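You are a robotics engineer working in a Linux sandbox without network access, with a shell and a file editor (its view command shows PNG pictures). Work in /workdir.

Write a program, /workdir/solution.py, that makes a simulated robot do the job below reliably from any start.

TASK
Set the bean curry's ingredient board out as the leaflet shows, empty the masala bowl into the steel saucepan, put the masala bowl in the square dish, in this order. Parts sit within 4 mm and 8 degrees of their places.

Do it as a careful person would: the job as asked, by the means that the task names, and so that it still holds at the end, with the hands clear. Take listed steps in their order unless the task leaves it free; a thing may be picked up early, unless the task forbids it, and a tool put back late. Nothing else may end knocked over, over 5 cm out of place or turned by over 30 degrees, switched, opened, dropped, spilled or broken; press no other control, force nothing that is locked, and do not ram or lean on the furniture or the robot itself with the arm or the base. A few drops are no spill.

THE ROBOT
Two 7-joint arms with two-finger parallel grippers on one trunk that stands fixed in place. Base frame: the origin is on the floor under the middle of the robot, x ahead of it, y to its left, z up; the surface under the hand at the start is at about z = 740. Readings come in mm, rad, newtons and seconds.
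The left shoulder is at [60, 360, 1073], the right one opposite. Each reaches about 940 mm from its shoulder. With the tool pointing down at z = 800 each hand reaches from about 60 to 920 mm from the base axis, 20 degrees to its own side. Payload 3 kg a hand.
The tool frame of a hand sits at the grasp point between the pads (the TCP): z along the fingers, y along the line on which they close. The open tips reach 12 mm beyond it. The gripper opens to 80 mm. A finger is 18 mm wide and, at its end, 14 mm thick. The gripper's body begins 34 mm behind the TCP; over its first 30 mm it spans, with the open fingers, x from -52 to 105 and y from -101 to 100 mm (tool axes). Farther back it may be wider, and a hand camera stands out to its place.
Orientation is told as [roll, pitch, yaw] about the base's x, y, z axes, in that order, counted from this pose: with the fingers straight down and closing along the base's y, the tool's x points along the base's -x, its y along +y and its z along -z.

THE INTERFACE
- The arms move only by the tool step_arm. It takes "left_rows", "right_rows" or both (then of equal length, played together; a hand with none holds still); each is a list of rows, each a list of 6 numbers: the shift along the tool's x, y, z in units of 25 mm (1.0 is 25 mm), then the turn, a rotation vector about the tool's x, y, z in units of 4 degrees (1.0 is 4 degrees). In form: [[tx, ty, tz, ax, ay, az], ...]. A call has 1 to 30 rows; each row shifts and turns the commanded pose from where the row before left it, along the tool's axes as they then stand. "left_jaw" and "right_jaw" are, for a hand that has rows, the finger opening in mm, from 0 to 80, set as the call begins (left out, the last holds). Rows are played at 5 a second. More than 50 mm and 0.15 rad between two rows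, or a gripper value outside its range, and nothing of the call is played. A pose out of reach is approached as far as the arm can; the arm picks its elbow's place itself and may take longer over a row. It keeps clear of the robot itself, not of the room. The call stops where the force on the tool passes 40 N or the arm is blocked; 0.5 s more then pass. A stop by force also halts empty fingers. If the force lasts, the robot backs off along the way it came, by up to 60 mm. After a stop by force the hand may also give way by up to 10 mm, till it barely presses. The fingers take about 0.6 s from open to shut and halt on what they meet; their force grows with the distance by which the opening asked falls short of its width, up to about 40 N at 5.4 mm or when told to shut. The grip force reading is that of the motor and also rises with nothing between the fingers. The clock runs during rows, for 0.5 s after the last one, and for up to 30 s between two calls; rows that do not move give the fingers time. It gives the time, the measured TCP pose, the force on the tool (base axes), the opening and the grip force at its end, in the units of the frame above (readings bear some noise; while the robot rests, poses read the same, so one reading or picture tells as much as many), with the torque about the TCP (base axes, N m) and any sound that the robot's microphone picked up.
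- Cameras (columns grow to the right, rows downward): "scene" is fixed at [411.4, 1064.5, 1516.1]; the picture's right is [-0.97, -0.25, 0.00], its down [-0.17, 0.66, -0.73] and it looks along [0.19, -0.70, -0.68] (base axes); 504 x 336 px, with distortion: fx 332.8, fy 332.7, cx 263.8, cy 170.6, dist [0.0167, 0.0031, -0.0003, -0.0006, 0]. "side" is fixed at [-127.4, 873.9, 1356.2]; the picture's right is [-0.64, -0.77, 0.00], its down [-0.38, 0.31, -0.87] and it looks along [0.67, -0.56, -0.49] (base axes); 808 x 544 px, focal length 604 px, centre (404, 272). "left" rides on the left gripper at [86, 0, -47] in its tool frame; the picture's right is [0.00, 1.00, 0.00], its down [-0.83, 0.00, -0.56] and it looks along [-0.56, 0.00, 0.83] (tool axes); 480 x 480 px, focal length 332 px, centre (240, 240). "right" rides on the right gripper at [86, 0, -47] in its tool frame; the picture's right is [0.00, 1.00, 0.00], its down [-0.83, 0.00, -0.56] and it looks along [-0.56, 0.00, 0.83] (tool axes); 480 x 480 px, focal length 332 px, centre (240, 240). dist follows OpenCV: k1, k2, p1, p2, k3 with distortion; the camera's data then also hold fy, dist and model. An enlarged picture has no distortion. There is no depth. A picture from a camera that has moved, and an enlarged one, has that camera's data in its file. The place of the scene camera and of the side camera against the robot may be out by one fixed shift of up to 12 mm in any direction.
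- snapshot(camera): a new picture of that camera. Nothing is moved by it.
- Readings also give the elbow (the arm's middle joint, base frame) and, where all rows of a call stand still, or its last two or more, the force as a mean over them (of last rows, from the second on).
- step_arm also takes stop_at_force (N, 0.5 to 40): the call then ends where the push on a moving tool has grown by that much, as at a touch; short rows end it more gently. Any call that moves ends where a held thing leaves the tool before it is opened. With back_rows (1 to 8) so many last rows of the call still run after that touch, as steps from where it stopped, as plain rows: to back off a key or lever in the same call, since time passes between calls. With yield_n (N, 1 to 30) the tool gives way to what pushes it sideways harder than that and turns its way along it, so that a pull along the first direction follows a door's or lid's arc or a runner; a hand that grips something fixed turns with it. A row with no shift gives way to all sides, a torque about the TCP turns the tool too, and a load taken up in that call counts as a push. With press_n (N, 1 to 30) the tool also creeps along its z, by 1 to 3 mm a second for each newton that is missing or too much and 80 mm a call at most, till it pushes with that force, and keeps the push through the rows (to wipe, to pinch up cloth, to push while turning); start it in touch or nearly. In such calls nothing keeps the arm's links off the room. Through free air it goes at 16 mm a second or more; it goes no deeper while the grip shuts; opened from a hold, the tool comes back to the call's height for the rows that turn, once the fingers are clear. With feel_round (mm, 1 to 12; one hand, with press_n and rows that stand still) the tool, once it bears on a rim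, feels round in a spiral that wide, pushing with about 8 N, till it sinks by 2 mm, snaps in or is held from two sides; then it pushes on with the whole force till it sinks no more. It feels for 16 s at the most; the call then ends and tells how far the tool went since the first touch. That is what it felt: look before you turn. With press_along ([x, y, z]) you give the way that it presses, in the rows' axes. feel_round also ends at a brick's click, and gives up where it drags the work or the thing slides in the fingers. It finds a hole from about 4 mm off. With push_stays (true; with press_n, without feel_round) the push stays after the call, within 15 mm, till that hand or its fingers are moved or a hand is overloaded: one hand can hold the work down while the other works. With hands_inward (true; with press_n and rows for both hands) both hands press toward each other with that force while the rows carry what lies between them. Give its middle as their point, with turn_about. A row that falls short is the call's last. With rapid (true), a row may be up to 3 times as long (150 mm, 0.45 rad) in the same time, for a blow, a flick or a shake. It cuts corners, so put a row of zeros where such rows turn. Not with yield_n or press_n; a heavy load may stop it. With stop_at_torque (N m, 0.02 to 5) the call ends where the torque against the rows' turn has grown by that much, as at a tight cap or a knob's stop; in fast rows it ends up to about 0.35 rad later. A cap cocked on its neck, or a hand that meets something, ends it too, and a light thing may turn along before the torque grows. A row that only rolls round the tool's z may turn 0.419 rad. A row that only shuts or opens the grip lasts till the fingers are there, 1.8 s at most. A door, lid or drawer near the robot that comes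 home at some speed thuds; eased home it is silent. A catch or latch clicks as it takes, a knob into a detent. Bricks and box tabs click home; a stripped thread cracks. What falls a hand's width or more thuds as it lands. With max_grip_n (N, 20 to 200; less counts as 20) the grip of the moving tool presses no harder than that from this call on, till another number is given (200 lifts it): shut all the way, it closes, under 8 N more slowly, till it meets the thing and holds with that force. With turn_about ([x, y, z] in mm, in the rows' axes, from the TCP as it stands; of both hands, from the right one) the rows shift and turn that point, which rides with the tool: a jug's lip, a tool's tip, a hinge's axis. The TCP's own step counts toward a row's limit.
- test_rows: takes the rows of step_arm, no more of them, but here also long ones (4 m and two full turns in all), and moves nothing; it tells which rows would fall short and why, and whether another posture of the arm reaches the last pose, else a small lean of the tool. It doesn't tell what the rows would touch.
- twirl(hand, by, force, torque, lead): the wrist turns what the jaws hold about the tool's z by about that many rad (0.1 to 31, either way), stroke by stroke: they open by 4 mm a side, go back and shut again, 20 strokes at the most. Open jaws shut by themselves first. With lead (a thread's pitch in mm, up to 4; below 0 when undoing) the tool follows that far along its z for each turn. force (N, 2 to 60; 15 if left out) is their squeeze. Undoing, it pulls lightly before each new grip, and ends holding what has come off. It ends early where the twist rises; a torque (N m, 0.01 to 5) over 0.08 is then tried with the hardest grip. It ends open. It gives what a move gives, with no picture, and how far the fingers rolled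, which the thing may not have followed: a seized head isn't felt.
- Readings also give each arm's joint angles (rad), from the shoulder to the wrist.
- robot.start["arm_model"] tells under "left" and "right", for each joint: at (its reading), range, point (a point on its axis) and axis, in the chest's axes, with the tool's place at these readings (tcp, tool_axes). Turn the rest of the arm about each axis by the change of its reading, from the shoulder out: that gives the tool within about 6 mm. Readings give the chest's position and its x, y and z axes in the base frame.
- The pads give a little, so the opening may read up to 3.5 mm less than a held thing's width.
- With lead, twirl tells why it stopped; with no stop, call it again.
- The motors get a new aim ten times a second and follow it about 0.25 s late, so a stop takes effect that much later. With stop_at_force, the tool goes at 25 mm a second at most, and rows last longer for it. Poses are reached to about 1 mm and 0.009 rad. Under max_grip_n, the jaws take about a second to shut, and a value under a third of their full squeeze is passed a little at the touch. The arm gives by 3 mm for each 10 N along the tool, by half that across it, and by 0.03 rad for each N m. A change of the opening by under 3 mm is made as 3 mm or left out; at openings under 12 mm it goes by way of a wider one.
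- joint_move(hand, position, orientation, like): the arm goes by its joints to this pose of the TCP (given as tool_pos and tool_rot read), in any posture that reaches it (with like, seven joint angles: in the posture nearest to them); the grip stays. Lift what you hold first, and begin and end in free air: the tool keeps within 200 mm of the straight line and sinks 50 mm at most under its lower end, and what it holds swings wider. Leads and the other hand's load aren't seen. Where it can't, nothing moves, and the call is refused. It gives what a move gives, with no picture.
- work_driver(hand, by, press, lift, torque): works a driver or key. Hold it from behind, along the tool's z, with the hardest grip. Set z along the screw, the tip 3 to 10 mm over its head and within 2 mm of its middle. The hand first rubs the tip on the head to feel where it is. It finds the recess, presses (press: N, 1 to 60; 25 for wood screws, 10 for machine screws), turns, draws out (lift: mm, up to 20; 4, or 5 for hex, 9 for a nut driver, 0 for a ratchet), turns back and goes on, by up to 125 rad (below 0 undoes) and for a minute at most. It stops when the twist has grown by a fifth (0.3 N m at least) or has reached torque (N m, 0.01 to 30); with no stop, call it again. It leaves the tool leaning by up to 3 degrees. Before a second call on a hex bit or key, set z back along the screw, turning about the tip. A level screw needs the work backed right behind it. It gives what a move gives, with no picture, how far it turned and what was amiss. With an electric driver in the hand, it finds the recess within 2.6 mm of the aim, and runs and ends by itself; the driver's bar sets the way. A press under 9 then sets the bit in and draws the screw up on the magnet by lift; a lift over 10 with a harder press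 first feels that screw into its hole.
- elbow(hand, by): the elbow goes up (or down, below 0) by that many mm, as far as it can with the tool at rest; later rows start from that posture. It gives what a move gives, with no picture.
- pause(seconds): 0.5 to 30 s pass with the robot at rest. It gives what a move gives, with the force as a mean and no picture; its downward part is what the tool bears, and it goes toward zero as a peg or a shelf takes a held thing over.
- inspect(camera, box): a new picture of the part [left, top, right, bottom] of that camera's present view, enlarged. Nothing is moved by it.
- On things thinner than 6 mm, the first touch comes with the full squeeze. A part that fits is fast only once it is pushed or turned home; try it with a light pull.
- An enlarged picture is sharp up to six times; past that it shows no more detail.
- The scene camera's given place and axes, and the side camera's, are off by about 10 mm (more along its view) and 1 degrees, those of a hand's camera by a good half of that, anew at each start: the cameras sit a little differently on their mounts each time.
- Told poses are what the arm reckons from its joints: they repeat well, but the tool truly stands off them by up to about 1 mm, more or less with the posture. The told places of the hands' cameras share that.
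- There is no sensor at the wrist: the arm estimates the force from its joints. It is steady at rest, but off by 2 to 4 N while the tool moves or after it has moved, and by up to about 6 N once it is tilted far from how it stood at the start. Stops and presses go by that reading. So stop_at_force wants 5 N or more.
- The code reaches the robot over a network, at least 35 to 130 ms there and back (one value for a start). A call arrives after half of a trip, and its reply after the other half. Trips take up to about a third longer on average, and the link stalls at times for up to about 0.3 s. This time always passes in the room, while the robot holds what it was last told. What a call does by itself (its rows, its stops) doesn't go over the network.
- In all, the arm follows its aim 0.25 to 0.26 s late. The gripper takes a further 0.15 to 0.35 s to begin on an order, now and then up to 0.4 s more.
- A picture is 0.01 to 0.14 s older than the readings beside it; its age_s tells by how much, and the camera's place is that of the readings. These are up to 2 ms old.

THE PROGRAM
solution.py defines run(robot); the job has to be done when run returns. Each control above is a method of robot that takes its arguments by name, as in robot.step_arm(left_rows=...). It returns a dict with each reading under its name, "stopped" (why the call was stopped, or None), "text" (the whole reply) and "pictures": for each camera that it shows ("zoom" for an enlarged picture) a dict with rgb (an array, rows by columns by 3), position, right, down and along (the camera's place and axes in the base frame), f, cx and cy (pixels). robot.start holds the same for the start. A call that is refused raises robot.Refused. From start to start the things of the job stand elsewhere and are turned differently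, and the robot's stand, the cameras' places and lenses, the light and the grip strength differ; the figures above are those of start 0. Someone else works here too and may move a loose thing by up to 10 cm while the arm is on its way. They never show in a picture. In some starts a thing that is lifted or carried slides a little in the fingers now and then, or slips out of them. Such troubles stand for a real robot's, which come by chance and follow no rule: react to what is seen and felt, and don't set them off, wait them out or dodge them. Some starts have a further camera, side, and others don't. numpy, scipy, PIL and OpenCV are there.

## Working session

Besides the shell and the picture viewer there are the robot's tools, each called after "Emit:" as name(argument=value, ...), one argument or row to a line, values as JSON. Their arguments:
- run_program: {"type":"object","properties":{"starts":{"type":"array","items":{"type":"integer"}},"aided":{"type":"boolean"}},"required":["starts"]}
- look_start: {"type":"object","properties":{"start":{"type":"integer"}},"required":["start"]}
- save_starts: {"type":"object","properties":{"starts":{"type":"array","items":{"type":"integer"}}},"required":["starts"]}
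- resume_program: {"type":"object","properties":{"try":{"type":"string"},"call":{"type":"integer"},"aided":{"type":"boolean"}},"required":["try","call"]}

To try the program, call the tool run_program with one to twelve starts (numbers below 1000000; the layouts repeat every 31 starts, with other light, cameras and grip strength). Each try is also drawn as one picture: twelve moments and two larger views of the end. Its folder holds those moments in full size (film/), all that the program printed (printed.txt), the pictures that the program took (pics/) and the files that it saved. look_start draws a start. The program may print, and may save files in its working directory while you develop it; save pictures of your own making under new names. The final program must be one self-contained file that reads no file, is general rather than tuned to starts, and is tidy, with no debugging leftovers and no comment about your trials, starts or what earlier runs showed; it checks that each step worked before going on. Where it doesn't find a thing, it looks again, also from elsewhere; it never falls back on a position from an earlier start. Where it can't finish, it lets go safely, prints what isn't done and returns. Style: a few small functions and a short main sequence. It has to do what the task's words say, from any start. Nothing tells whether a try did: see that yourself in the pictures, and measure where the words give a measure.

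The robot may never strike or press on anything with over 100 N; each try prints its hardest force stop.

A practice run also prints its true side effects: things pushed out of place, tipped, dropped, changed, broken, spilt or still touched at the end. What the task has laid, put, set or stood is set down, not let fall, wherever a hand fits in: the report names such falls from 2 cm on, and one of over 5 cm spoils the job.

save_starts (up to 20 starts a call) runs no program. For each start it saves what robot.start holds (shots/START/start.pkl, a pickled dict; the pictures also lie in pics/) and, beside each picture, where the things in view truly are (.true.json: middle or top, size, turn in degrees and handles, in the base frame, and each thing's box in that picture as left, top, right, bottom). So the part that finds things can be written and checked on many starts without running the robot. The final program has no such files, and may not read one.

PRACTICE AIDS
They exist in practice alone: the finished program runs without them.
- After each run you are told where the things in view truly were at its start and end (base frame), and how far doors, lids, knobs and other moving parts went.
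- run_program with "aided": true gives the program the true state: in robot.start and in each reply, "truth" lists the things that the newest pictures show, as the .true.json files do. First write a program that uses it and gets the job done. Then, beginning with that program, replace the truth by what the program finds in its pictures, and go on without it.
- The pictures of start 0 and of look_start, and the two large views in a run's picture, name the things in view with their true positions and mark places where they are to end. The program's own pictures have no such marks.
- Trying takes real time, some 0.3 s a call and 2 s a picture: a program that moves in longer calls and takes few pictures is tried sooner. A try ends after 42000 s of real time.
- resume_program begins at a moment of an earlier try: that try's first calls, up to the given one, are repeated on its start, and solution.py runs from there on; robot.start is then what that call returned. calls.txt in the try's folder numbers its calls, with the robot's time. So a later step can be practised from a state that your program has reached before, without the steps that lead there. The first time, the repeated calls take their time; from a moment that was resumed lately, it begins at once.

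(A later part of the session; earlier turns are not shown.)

```bash
cd /workdir && ls && wc -l p*.py && cat build.sh
```

```text
__pycache__
build.sh
data
dev.py
e1.py
ed.py
ev.sh
exp1.py
exp2.py
exp3.py
f_edge.py
fake.py
fix5_left.npy
leaflets.pkl
lib0.py
lib1.py
lie_data.py
m_board.py
m_col.py
m_leaf.py
m_prof.py
mkdata.py
n.sh
o1.txt
o2.txt
p1_head.py
p2_models.py
p2_old.py
p3_keep.py
p3_old.py
p3_vision.py
p4_plan.py
p5_arm.py
p5_old.py
p6_task.py
p9_dev.py
pics
plan0.py
runs
shots
solution.py
start0
t1.py
t_cal.py
t_cal2.py
t_cal3.py
t_cal4.py
t_cal5.py
t_edge.py
t_face.py
t_face2.py
t_find.py
t_fine.py
t_hover.py
t_lie.py
t_lie2.py
t_lie3.py
t_lie4.py
t_more.py
t_plan.py
t_plan2.py
t_plan3.py
t_sight.py
t_survey.py
t_up.py
t_why.py
t_why2.py
util.py
v
vis0.py
vis1.py
x_flip.py
x_shake.py
x_spoon.py
x_test.py
x_topple.py
   107 p1_head.py
   133 p2_models.py
   129 p2_old.py
   297 p3_keep.py
   283 p3_old.py
   305 p3_vision.py
   268 p4_plan.py
   109 p5_arm.py
    98 p5_old.py
   443 p6_task.py
    60 p9_dev.py
    94 plan0.py
  2326 total
#!/bin/bash
# build.sh [dev] [extra file]
cd /workdir; cat p1_head.py p2_models.py p3_vision.py p4_plan.py p5_arm.py p6_task.py > solution.py
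if [ "$1" = dev ]; then cat p9_dev.py $2 >> solution.py; fi
python3 -m py_compile solution.py && wc -l solution.py
```

```bash
cd /workdir && cat p1_head.py p2_models.py
```

```text
"""Set out the curry's ingredient board, empty the masala into the pan, put its bowl in the dish.

Units are mm and degrees in the base frame. A pose is [x, y, z, yaw, lean]: a turn about the
vertical, then a tilt about the turned y axis. A thing's pose is that of the middle of its foot.
"""
import copy

import cv2
import numpy as np
from scipy.optimize import least_squares
from scipy.spatial import ConvexHull
from scipy.spatial.transform import Rotation

RNG = np.random.default_rng(0)
TABLE = 740.0


class Trouble(Exception):
    """A step did not work."""


class BoardMoved(Trouble):
    """The board has to be found again."""


# ---------------------------------------------------------------- geometry

def axes(poses):
    """Rotation matrices of one or many poses."""
    return Rotation.from_euler('ZY', np.asarray(poses, float)[..., 3:5], degrees=True).as_matrix()


def placed(points, poses):
    """Points (n, 3) of a thing's own frame, in the base frame at each of the poses."""
    poses = np.asarray(poses, float)
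    return np.asarray(points, float) @ np.swapaxes(axes(poses), -1, -2) + poses[..., None, :3]


def shifted(pose, x=0.0, y=0.0, z=0.0):
    """The pose, moved along its own axes."""
    return np.r_[placed([[x, y, z]], pose)[0], pose[3:]]


def raised(poses, by):
    return np.asarray(poses, float) + [0, 0, by, 0, 0]


def wrapped(angle):
    return (angle + 180) % 360 - 180


def without(world, name):
    return {other: pose for other, pose in world.items() if other != name}


def grid(*ranges):
    return np.stack(np.meshgrid(*ranges, indexing='ij'), -1).reshape(-1, len(ranges)).astype(float)


def ring(radius, z, count=8, x=0, y=0, start=0):
    a = np.radians(start) + np.linspace(0, 2 * np.pi, count, endpoint=False)
    return np.c_[x + radius * np.cos(a), y + radius * np.sin(a), np.full(count, float(z))]


def disc(radius, z, x=0):
    return np.vstack([ring(radius, z, 7, x), ring(radius / 2, z, 3, x)])


def wall(radius, low, high):
    return np.vstack([ring(radius, low), ring(radius, high, start=22)])


def frame(a, b, z):
    return np.vstack([grid(np.linspace(-a, a, 5) * .85, [-b, b], [z]),
                      grid([-a, a], np.linspace(-b, b, 4) * .85, [z])])


def sheet(across, up):
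    """Points on the face of the leaning leaflet."""
    return grid(across, up) @ [[1, 0, 0], [0, .574, .819]]


def hoop(radius, z, count=36, x=0, y=0):
    """Short strokes (n, 2, 3) round a circle."""
    return np.stack([ring(radius, z, count, x, y), ring(radius, z, count, x, y, .5)], 1)


def spoon_rim(radius):
    return hoop(radius, 11.5) * [1.37, 1, 1] + [91.2, 0, 0]


def strokes(corners, step=6):
    """Short strokes (n, 2, 3) along a chain of lines."""
    out = []
    for a, b in zip(np.array(corners[:-1], float), np.array(corners[1:], float)):
        length = np.linalg.norm(b - a)
        middles = np.linspace(a, b, 2 * max(1, int(length / step)) + 1)[1::2]
        out += [(p, p + .2 * (b - a) / length) for p in middles]
    return np.array(out)


def oblong(a, b, corner, z, step):
    """Strokes along the straight sides of a rectangle with round corners, clockwise."""
    u, v = a - corner, b - corner
    sides = [(-u, b, u, b), (a, v, a, -v), (u, -b, -u, -b), (-a, -v, -a, v)]
    return np.vstack([strokes([(x0, y0, z), (x1, y1, z)], step) for x0, y0, x1, y1 in sides])


# ---------------------------------------------------------------- the things

# The leaflet's order, and each place on the board.
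PLACES = {'pepper': (-47, 84), 'oil': (-129, 84), 'jug': (119, 84), 'salt': (31, 84),
          'butter beans': (-43, -4), 'chickpeas': (-129, -4), 'chilli': (129, -4),
          'baked beans': (43, -4), 'spoon': (.5, -86)}
POTS = ('butter beans', 'chickpeas', 'baked beans')
POINTING = ('jug', 'spoon')                         # their turn on the board matters
TALL = ('pepper', 'oil', 'salt', 'jug', *POTS)      # can be stood up again if they fall over
BOARD_TOP, POCKET_FLOOR, DISH_FLOOR = 18, 11, 4
POCKET_RADIUS = {'pepper': 21.5, 'oil': 21, 'jug': 26, 'salt': 20.5, 'chilli': 25.4,
                 **dict.fromkeys(POTS, 26.4)}

# Height of the grasp over the foot, and the width there.
GRIP = {'pepper': (86, 39), 'oil': (100, 21), 'jug': (58, 54), 'salt': (47, 37), 'chilli': (24, 55),
        'bowl': (27, 57), 'spoon': (14.5, 13), **dict.fromkeys(POTS, (37, 56))}

# Room that a thing takes up, as upright cylinders (x, radius, height).
SOLID = {'pepper': [(0, 20.5, 103), (0, 6, 111)], 'oil': [(0, 20, 76), (0, 15, 86), (0, 11, 114)],
         'jug': [(0, 28, 75), (34, 6, 68), (42, 6, 68), (-27, 6, 75)], 'salt': [(0, 19.5, 72)],
         'chilli': [(0, 28, 30)], 'bowl': [(0, 29, 35)], 'dish': [(0, 60, 12)],
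         'spoon': [(x, 7, 14) for x in range(-113, 70, 14)] + [(85, 21, 14), (99, 21, 14)],
         'pan': [(0, 84, 112)] + [(x, 15, 125) for x in range(90, 215, 20)],
         **dict.fromkeys(POTS, [(0, 29, 50)])}

# Outlines of round things, as cones (radius and height below, radius and height above, rim shows).
CONES = {'pepper': [(19.8, 0, 19.5, 26, 0), (16, 46, 19, 70, 0), (19, 82, 18.7, 94, 1), (4, 105, 3.5, 110, 1)],
         'oil': [(20, 2, 19.8, 30, 0), (18, 34, 18, 62, 1), (10, 99.5, 9.9, 113.5, 1)],
         'jug': [(25, 1.5, 27.7, 74, 1), (21.8, 4, 24, 57, 1)],
         'salt': [(19.5, 2, 19.2, 36, 0), (15.3, 43, 15.5, 44, 0), (15.8, 50.5, 14, 69, 1)],
         'chilli': [(23.8, 1, 27.5, 29.5, 1), (24.6, 29, 24.6, 29, 1)],
         'bowl': [(23, 1, 29, 35, 1), (21, 7, 21, 7, 1)],
         'pan': [(77, 90, 77, 90, 1)],
         **dict.fromkeys(POTS, [(24.7, 1, 28.9, 49, 1), (25.8, 49, 25.8, 49, 1)])}
SLOT = [(-122.5, -94.2), (57, -94.2), (57, -109), (122.5, -109), (122.5, -63), (57, -63), (57, -77.8),
        (-122.5, -77.8), (-122.5, -94.2)]
EDGES = {'board': np.vstack([hoop(r, BOARD_TOP, 36, *PLACES[n]) for n, r in POCKET_RADIUS.items()]
                            + [strokes([(*p, BOARD_TOP) for p in SLOT]), oblong(180, 122, 15, BOARD_TOP, 9)]),
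         'spoon': np.vstack([strokes([(63, 5.6, 7), (-40, 6.8, 7), (-120.7, 6.8, 7), (-120.7, -6.8, 7),
                                      (-40, -6.8, 7), (63, -5.6, 7)], 8), spoon_rim(21)]),
         'dish': np.vstack([oblong(49.5, 49.5, 22, 11, 5), oblong(46, 46, 22, 11.5, 5)])}
JUG_HANDLE = strokes([(29, 3.4, 66), (45, 3.4, 64), (46.5, 0, 62), (45, -3.4, 64), (29, -3.4, 66)], 1.5)

# Colours are log(red / green), log(blue / green) and log(brightness), less those of the table.
# A patch is seen from above ('top'), from the side that it faces ('wall'), or lacks the colour ('not').
GREEN, WOOD, WHITE, STEEL = (0, 0, -.1), (.41, -.24, .15), (.18, .1, .2), (.17, .12, -.6)


def pot_patches(outside, beans):
    return [(wall(27, 15, 40), outside, 'wall'), (disc(16, 42), beans, 'top'), (ring(40, 50), beans, 'not')]


PATCHES = {
    'pepper': [(wall(19, 12, 55), (.25, -.06, -1.06), 'wall'), (ring(14, 97), (.33, .02, -.85), 'top'),
               (ring(34, 90), (.25, -.02, -1), 'not')],
    'oil': [(wall(18, 15, 42), (.25, -.47, -.34), 'wall'), (disc(13, 62), (.32, -.65, -.05), 'top'),
            (disc(6, 114), (.41, -.16, .06), 'top'), (ring(30, 62), (.35, -.6, -.15), 'not')],
    'jug': [(wall(22, 15, 45), (.42, -.02, -.46), 'wall'), (disc(18, 58), (.78, -.12, -.25), 'top'),
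            (ring(38, 58), (.6, -.1, -.3), 'not')],
    'salt': [(wall(18, 12, 36), (.18, .06, -.09), 'wall'), (disc(10, 70), (.19, .17, .3), 'top'),
             (ring(32, 60), WHITE, 'not')],
    'butter beans': pot_patches((-.08, .27, -.58), (.34, -.19, .14)),
    'chickpeas': pot_patches((.27, -.42, -.37), (.46, -.69, -.09)),
    'baked beans': pot_patches((.12, .07, -.09), (.57, -.23, -.09)),
    'chilli': [(wall(26, 8, 22), (-.04, -.04, -.45), 'wall'), (disc(15, 22), (.62, -.12, -.75), 'top'),
               (ring(25.5, 30, 12), (.14, .08, -.05), 'top'), (ring(40, 30), (.5, -.1, -.6), 'not')],
    'spoon': [(disc(14, 8, 92), WOOD, 'top'), (grid(range(-110, 60, 20), [0], [10]), WOOD, 'top'),
              (np.vstack([grid(range(-110, 60, 40), [-16, 16], [7]), grid([-130, 130], [0], [7]),
                          grid([92], [-29, 29], [7])]), WOOD, 'not')],
    'bowl': [(disc(15, 10), (.63, -.32, -.73), 'top'), (ring(30, 10, 12), (.03, .02, -.12), 'top')],
    'dish': [(disc(34, 4), (.19, .16, .43), 'top'), (ring(70, 0, 12), GREEN, 'top')],
    'pan': [(disc(35, 16), (.22, -.14, .3), 'top'), (ring(72, 90, 12), STEEL, 'top'),
            (ring(100, 100, 12), STEEL, 'not'), (grid(range(120, 200, 12), [0], [100]), (.15, .12, -1.1), 'top')],
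    'board': [(frame(170, 114, 18), WOOD, 'top'), (frame(192, 134, 18), WOOD, 'not')],
    'leaflet': [(sheet(np.linspace(-200, 200, 11), [5, 22]), WHITE, 'top'),
                (sheet([-203, 203], range(20, 200, 30)), WHITE, 'top'),
                (grid(np.linspace(-200, 200, 11), [-12], [0]), GREEN, 'top'),
                (sheet([-225, 225], [5, 30, 60]), GREEN, 'top')],
}

# Where the search for a large thing begins.
ANYWHERE = {'board': grid(range(400, 850, 22), range(-300, 450, 22), [TABLE], range(-180, 0, 15), [0]),
            'leaflet': grid(range(650, 1150, 14), range(-300, 600, 25), [TABLE], range(-114, -60, 8), [0])}

# For long things: the patches of a round part that is sought first, and its place along the thing.
MARKS = {'spoon': ([(disc(14, 8), WOOD, 'top'), (ring(32, 7), WOOD, 'not')], 92), 'pan': (PATCHES['pan'][:3], 0)}
SEARCH_ORDER = ('dish', 'pan', 'spoon', 'oil', 'jug', 'bowl', 'chickpeas', 'baked beans', 'butter beans',
                'chilli', 'salt', 'pepper')          # those that are hardest to mistake come first
LEEWAY = {'spoon': (10, 3), 'dish': (14, 45), 'pan': (22, 0)}      # shift and turn that colours leave open
COLOURED_LENGTH = {'pepper': 100, 'oil': 61, 'jug': 57, 'salt': 48, **dict.fromkeys(POTS, 50)}
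LEAST_SHARPNESS = {'bowl': .4, 'jug': .55, 'pan': .5, 'spoon': 1.05}


def side_patches(name):
    """The patches of a thing that lies on its side, where more light falls on its wall."""
    radius, length = SOLID[name][0][1], COLOURED_LENGTH[name]
    colour = np.multiply(PATCHES[name][0][1], [1.2, 1.2, 1]) + [.02, .04, .38]
    along, across = np.linspace(8, length - 6, 5), np.array([-.5, 0, .5]) * radius
    back = grid([-.75 * radius], across, along)
    around = np.vstack([grid([0], [-radius - 8, radius + 8], along), grid([-.5 * radius], across, [-14, length + 14])])
    return [(back, colour, 'top'), (around, colour, 'not'), (back, GREEN, 'not')]


def place_of(name, board):
    return shifted(board, *PLACES[name], POCKET_FLOOR)


def body(name, margin=0):
    """Points on a thing's hull in its own frame, sixteen for each of its convex parts."""
    if name == 'leaflet':
        face = sheet([-215 - margin, 215 + margin], np.linspace(-margin, 330, 4))
        return np.vstack([face, face * [1, 1, 0]])
    return np.vstack([ring(r + margin, z, x=x) for x, r, top in SOLID[name] for z in (0, top)])


def over_board(poses, board):
    return (abs((poses[..., :3] - board[:3]) @ axes(board))[..., :2] < [180, 122]).all(-1)


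def resting(name, poses, world):
    """The poses at the height of what lies under them."""
    poses = np.array(poses, float)
    spine = placed(grid([0], [0], np.linspace(0, SOLID[name][0][2], 4)), poses)
    floor = BOARD_TOP * over_board(spine, world['board']).mean(-1)
    if name in PLACES:
        off = np.linalg.norm((poses - place_of(name, world['board']))[..., :2], axis=-1)
        floor = np.where(off < 8, POCKET_FLOOR, floor)
    if name == 'bowl' and 'dish' in world:
        floor = np.where(np.linalg.norm((poses - world['dish'])[..., :2], axis=-1) < 25, DISH_FLOOR, floor)
    poses[..., 2] = TABLE + floor + SOLID[name][0][1] * (poses[..., 4] > 45)
    return poses
```

```bash
cd /workdir && cat p3_vision.py
```

```text
# ---------------------------------------------------------------- seeing

CAMERA = np.array([-86.0, 0, 47])                                        # in the frame of the hand's pose
CAMERA_AXES = np.array([[0, .827, .563], [1, 0, 0], [0, .563, -.827]])   # right, down, along as columns
WINDOWS = (7, 4, 2.5, 2)                                                 # how far an edge is sought, in pixels
WIDE_WINDOWS = (20, 12) + WINDOWS

# An arm's flaws: its camera's shift and turn on the mount, and how far its five inner joints stand off their readings.
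FLAWLESS = np.zeros(11)

# What a fit of the board may change: the board's shifts and turn, then the flaws.
SIDEWAYS, FLAT, WITH_MOUNT, WITH_JOINTS = [1, 2], [0, 1, 2], [*range(9)], [*range(14)]


def sample(image, pixels):
    flat = pixels.reshape(-1, 2).astype(np.float32)
    padded = np.resize(flat, (len(flat) // 1024 + 1, 1024, 2))
    out = cv2.remap(image, padded, None, cv2.INTER_LINEAR, borderValue=0)
    return out.reshape(-1, image.shape[2])[:len(flat)].reshape(*pixels.shape[:-1], -1)


def deflection(joints, flaws, point):
    """How far a point of the hand truly stands off, and how the hand is turned; joints are (places, axes)."""
    places, ways = joints[:, 1:6]
    angles = np.radians(flaws[6:])
    return angles @ np.cross(ways, point - places), Rotation.from_rotvec(angles @ ways)


class View:
    """A hand camera's picture: its colours against the table's, its slopes and its place."""

    def __init__(self, picture, opening, joints, flaws, green=None):
        self.focal, self.centre = picture['f'], np.array([picture['cx'], picture['cy']]) - .5
        self.told = np.array(picture['position'], float), Rotation.from_matrix(
            np.c_[picture['right'], picture['down'], picture['along']])
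        self.joints = joints
        self.correct(flaws)
        log = np.log(cv2.GaussianBlur(picture['rgb'].astype(np.float32), (0, 0), 1.0) + 12)
        self.slopes = [cv2.Sobel(log, -1, *way) / 8 for way in ((1, 0), (0, 1))]
        tint = log @ np.float32([[1, 0, 1 / 3], [-1, -1, 1 / 3], [0, 1, 1 / 3]])
        if green is None:
            green = np.median(tint[tint[..., 0] < np.percentile(tint[..., 0], 30)], 0)
        table = tint[(abs(tint - green) < [.06, .08, 1]).all(-1)]
        self.green = np.median(table, 0) if len(table) > 5000 else green
        self.free = np.ones((*log.shape[:2], 1), np.float32)
        self.tint = tint - self.green
        for side in (-1, 1):
            finger = [(x, side * (opening / 2 + y), z) for x in (-11, 11)
                      for y, z in ((-1, -13), (15, -13), (-1, 8), (28, 24), (5, 34))]
            self.hide([(finger - CAMERA) @ CAMERA_AXES @ self.axes.T + self.position])

    def correct(self, flaws):
        """Correct the camera's told place for the arm's flaws."""
        position, turn = self.told
        shift, twist = deflection(self.joints, flaws, position)
        self.position = position + shift + turn.apply(flaws[:3])
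        self.axes = (twist * turn * Rotation.from_rotvec(flaws[3:6], degrees=True)).as_matrix()
        return self

    def project(self, points):
        rays = (points - self.position) @ self.axes
        return rays[..., :2] / np.maximum(rays[..., 2:], 1) * self.focal + self.centre

    def trace(self, edges, poses):
        """Pixels of the strokes at these poses, and their normals in the picture."""
        ends = self.project(placed(edges.reshape(-1, 3), poses))
        along = ends[..., 1::2, :] - ends[..., ::2, :]
        along /= np.linalg.norm(along, axis=-1, keepdims=True) + 1e-9
        return ends[..., ::2, :], along[..., ::-1] * [-1, 1]

    def hide(self, parts):
        """Leave out what these convex hulls (parts, points, 3) cover."""
        for points in parts:
            if ((points - self.position) @ self.axes[:, 2]).min() > 10:
                cv2.fillConvexPoly(self.free, cv2.convexHull(np.int32(self.project(points))), 0)

    def without(self, things, margin=3):
        """This view less what these things cover; the board stays."""
        view = copy.copy(self)
        view.free = self.free.copy()
        for name in things.keys() - {'board'}:
            view.hide(placed(body(name, 12 if name == 'leaflet' else margin), things[name]).reshape(-1, 16, 3))
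        return view

    def shows(self, pixels):
        return sample(self.free, pixels)[..., 0] > .99


def likeness(patches, views, poses):
    """How well the colours agree with a thing at each pose, from 0 to about 1."""
    shares, stray = [], 0
    for points, colour, kind in patches:
        spots, hits, count = placed(points, poses), 0, 0
        for view in views:
            pixels = view.project(spots)
            seen = view.shows(pixels)
            if kind == 'wall':
                ray, out = view.position - spots, spots - placed(points * [0, 0, 1], poses)
                seen &= (ray * out).sum(-1) > .3 * np.linalg.norm(ray, axis=-1) * np.linalg.norm(out, axis=-1)
            miss = (((sample(view.tint, pixels) - np.float32(colour)) / np.float32([.13, .18, .42])) ** 2).sum(-1)
            hits, count = hits + (seen / (1 + miss ** 2)).sum(1), count + seen.sum(1)
        share = (hits + .5 * (kind == 'wall')) / (count + 1)
        if kind == 'not':
            stray = stray + share
        else:
            shares.append(share + .03)
    return np.prod(shares, 0) ** (1 / len(shares)) * (1 - stray)


def outline(name, pose, view):
    """The strokes of a thing that this view can see, in the thing's frame."""
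    eye = (view.position - pose[:3]) @ axes(pose)
    away, parts = np.hypot(*eye[:2]) + 1e-6, [EDGES[name]] if name in EDGES else []
    for r0, z0, r1, z1, rim in CONES.get(name, []):
        if rim and eye[2] > z1:
            parts.append(hoop(r1, z1))
        if z1 > z0:
            graze = (r0 + (r1 - r0) / (z1 - z0) * (eye[2] - z0)) / away
            for end, r in [(hoop(r0, z0), r0)] + [(hoop(r1, z1), r1)] * bool(rim and eye[2] <= z1):
                parts.append(end[(end[:, 0, :2] @ eye[:2] > graze * r * away) | (eye[2] < end[0, 0, 2] < 5)])
            for side in (-1, 1) if abs(graze) < .95 else ():
                a = np.arctan2(eye[1], eye[0]) + side * np.arccos(graze)
                parts.append(strokes([(r * np.cos(a), r * np.sin(a), z) for r, z in ((r0, z0), (r1, z1))], 4))
    edges = np.vstack(parts)
    shown = view.shows(view.trace(edges, pose)[0])
    return edges[shown & (shown.mean() > .3)]


def sharpness(edges, view, poses):
    """How clearly the picture has edges along these strokes, at each pose."""
    if not len(edges):
        return np.zeros(len(poses))
    pixels, normal = view.trace(edges, poses)
    gx, gy = (sample(slope, pixels) for slope in view.slopes)
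    nx, ny = normal[..., :1], normal[..., 1:]
    across, along = (np.linalg.norm(g, axis=-1) for g in (gx * nx + gy * ny, gx * ny - gy * nx))
    return np.log1p(np.maximum(across - 1.5 * along, 0) / .04).mean(1)


def search(score, poses, spread, keep=40, rounds=6):
    """The best pose and its score, by breeding the best of the given ones."""
    for i in range(rounds):
        best = poses[np.argsort(-score(poses))[:max(4, keep >> i)]]
        young = np.repeat(best, 30, 0)
        poses = np.vstack([best, young + RNG.normal(size=young.shape) * spread * .6 ** i])
    scores = score(poses)
    return poses[scores.argmax()], scores.max()


def refine(name, view, pose):
    """Fit the thing's outline near the pose; also gives how sharp it is."""
    reach, swing = (11, 16) if pose[4] else LEEWAY.get(name, (7, 0))
    edges, steps = outline(name, pose, view), np.arange(-reach, reach + .1, 1.25)
    poses = pose + grid(steps, steps, [0], np.unique(np.linspace(-swing, swing, 11)), [0])
    return search(lambda p: sharpness(edges, view, p), poses, np.array([.8, .8, 0, swing / 9, 0]), 12, 5)


def find_large(name, views, poses):
    """The board or the leaflet by its colours, starting from these poses."""
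    return search(lambda p: likeness(PATCHES[name], views, p), poses, np.array([10, 13, 0, 6, 0]))[0]


def table_top(views):
    """The table as an area: a function that tells how far inside it each spot lies."""
    spots = grid(range(250, 1150, 15), range(-900, 1000, 15), [TABLE], [0], [0])
    sides = ConvexHull(spots[likeness([(disc(10, 0), GREEN, 'top')], views, spots) > .8, :2]).equations
    return lambda spots: -(spots[:, :2] @ sides[:, :2].T + sides[:, 2]).max(1)


def near(pose, radius):
    return lambda spots: radius - np.linalg.norm((spots - pose)[:, :2], axis=1)


def find(name, views, world, area, lying=False):
    """The pose in this area that best fits a thing's colours, and its score."""
    patches = side_patches(name) if lying else PATCHES[name]
    mark, offset = ([(disc(10, 25), patches[0][1], 'top')], 25) if lying else MARKS.get(name, (None, 0))
    poses = grid(range(280, 1020, 9), range(-700, 850, 9), [TABLE], [0], [0])
    wood_on_wood = over_board(poses, world['board']) & (name == 'spoon')
    poses = resting(name, poses[(area(poses) > -offset) & ~wood_on_wood], world)
    if not len(poses):
        return world[name], 0.0
    if mark:
        poses = poses[np.argsort(-likeness(mark, views, poses))[:60]]
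        poses = (poses[:, None] + grid([0], [0], [0], range(0, 360, 4), [0])).reshape(-1, 5)
        poses[:, :3] = placed([[-offset, 0, 0]], poses)[:, 0]
        poses = resting(name, poses + [0, 0, 0, 0, 90 * lying], world)
    return search(lambda p: likeness(patches, views, p), poses, np.array([4, 4, 0, 3 * bool(mark), 0]))


def find_all(views, world, known, missed):
    """Find the things that are not known, each clear of those before it and of where it was missed."""
    table, found = table_top(views), {name: world[name] for name in ('leaflet', *known)}
    for name in sorted(SEARCH_ORDER, key=lambda name: name == missed):
        taken = {**found, name: world[name]} if name == missed else found

        def area(spots):
            return np.minimum(table(spots), gap(spots[:, :3], taken)) - 12

        if name not in known:
            fits = [find(name, views, world, area, lying) for lying in {False, name == missed and name in TALL}]
            found[name] = max(fits, key=lambda fit: fit[1])[0]
    return found


def best_fit(name, view, world, guesses, least_colour=.2):
    """The guess whose outline and colours fit best, refined, and its sharpness; (None, 0) if none fits."""
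    lying, others = guesses[0][4] > 0, {other: world[other] for other in world.keys() & SOLID.keys() - {name}}
    view, patches = (view.without(without(world, name)), side_patches(name)) if lying else (view, PATCHES[name])
    least, fits = LEAST_SHARPNESS.get(name, .75) - .15 * lying, [(0, None, 0)]
    for guess in guesses:
        pose, sharp = refine(name, view, resting(name, guess, world))
        shown = [patch for patch in patches
                 if patch[2] != 'not' and view.shows(view.project(placed(patch[0], pose))).any()]
        colour = likeness(shown, [view], pose[None])[0] if shown else 0
        if sharp > least and colour > least_colour and gap(shifted(pose, z=10)[:3], others) > -5:
            fits.append((sharp * (likeness(patches, [view], pose[None])[0] if lying else min(colour, .4)), pose, sharp))
    return max(fits, key=lambda fit: fit[0])[1:]


def sight(name, view, world):
    """The thing's exact pose at or near the place where it was last seen, upright or fallen; or None."""
    old = world[name]
    guesses = [old * [1, 1, 1, 1, 0]] + [find(name, [view], world, near(old, radius))[0] for radius in (25, 130)]
    pose, sharp = best_fit(name, view, world, guesses)
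    if name not in TALL or sharp > 1.2:
        return pose
    clear, middle = view.without(without(world, name)), COLOURED_LENGTH[name] / 2
    areas = [near(old, 70), near(old, 160)] if pose is None else [near(pose, 20)]
    spots = [shifted(find(name, [clear], world, area, lying=True)[0], z=middle) for area in areas]
    guesses = [shifted(np.r_[spot[:3], yaw, 90], z=-middle) for spot in spots for yaw in range(0, 360, 30)]
    fallen, fallen_sharp = best_fit(name, view, world, guesses, .3)
    return fallen if fallen_sharp > sharp else pose


def sight_glass(name, view, world):
    """The same for the emptied bowl, which shows only as a faint step of tint all round its rim."""
    steps = range(-70, 71, 2)
    poses = resting(name, world[name] + grid(steps, steps, [0], [0], [0]), world)
    poses = poses[(gap(raised(poses, 5)[:, :3], without(world, name)) > 36) | (near(world['dish'], 12)(poses) > 0)]
    if not len(poses):
        return None
    inner, outer = (view.project(placed(ring(radius, 35, 120), poses)) for radius in (25.5, 32.5))
    rise = (sample(view.tint, outer) - sample(view.tint, inner))[..., :2].sum(-1) * view.shows(outer)
    low, high = np.percentile(rise.reshape(-1, 12, 10).mean(2), (30, 70), axis=1)
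    step = np.maximum(low, -high)
    return poses[step.argmax()] if step.max() > .012 else None


def masala_share(view, hull):
    """How much of the glass bowl with this hull looks red."""
    before = view.free[..., 0].copy()
    view.hide([hull])
    red, blue, bright = view.tint[before > view.free[..., 0]].T
    return ((red - blue > .2) & (bright < .2)).mean()


def rim_light(view, pose):
    """How clearly the spoon's bowl shows the light rim that only its hollow side has."""
    steps = np.arange(-3, 3.1, .5)
    poses = pose + grid(steps, steps, [0], [0], [0])
    rim, inside = (sample(view.tint, view.project(placed(spoon_rim(radius)[:, 0], poses))) for radius in (19.8, 18.3))
    return np.median((rim - inside) @ [.67, -.33, 1], 1).max()


def jug_turn(view, pose):
    """The jug's pose with its handle's direction, and by how much that beats any other direction."""
    poses = np.r_[pose[:3], 0, 0] + grid([0], [0], [0], np.arange(0, 360, .5), [0])
    scores = sharpness(JUG_HANDLE, view, poses) * view.shows(view.project(placed([[38, 0, 66]], poses)))[:, 0]
    best = scores.argmax()
    return poses[best], scores[best] - scores[abs(wrapped(poses[:, 3] - poses[best, 3])) > 20].max()


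def fit_board(views, pose, windows, free, flaws=FLAWLESS):
    """Fit the board's edges; gives its pose, the arm's flaws and the share of the edges that are met."""
    state = np.r_[0.0, 0, 0, flaws]

    def board():
        return shifted(pose, *state[:2]) + [0, 0, 0, state[2], 0]

    def traces():
        return [(view.correct(state[3:]) if max(free) > 2 else view).trace(EDGES['board'], board())
                for view in views]

    def misses(values):
        state[free] = values
        return np.concatenate([((now - mark) * normal).sum(1)[clear]
                               for (now, _), (mark, normal, clear) in zip(traces(), marks)])

    for window in windows:
        marks, shown, steps = [], 0, np.arange(-window, window + .1, .25)
        for view, (pixels, normal) in zip(views, traces()):
            across = pixels[:, None] + steps[:, None] * normal[:, None]
            rise = sum(sample(view.slopes[i], across)[..., 0] * normal[:, i, None] for i in (0, 1))
            peak, seen = rise.argmax(1), view.shows(across).all(1)
            clear = seen & (rise.max(1) > .015) & (peak > 0) & (peak < len(steps) - 1)
            marks.append((pixels + steps[peak, None] * normal, normal, clear))
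            shown += seen.sum()
        if sum(mark[2].sum() for mark in marks) < 25:
            return pose, state[3:], 0.0
        fit = least_squares(misses, state[free], loss='cauchy', f_scale=window / 8, x_scale='jac', max_nfev=15)
        state[free] = fit.x
    return board(), state[3:], (abs(fit.fun) < 1.2).sum() / shown
```

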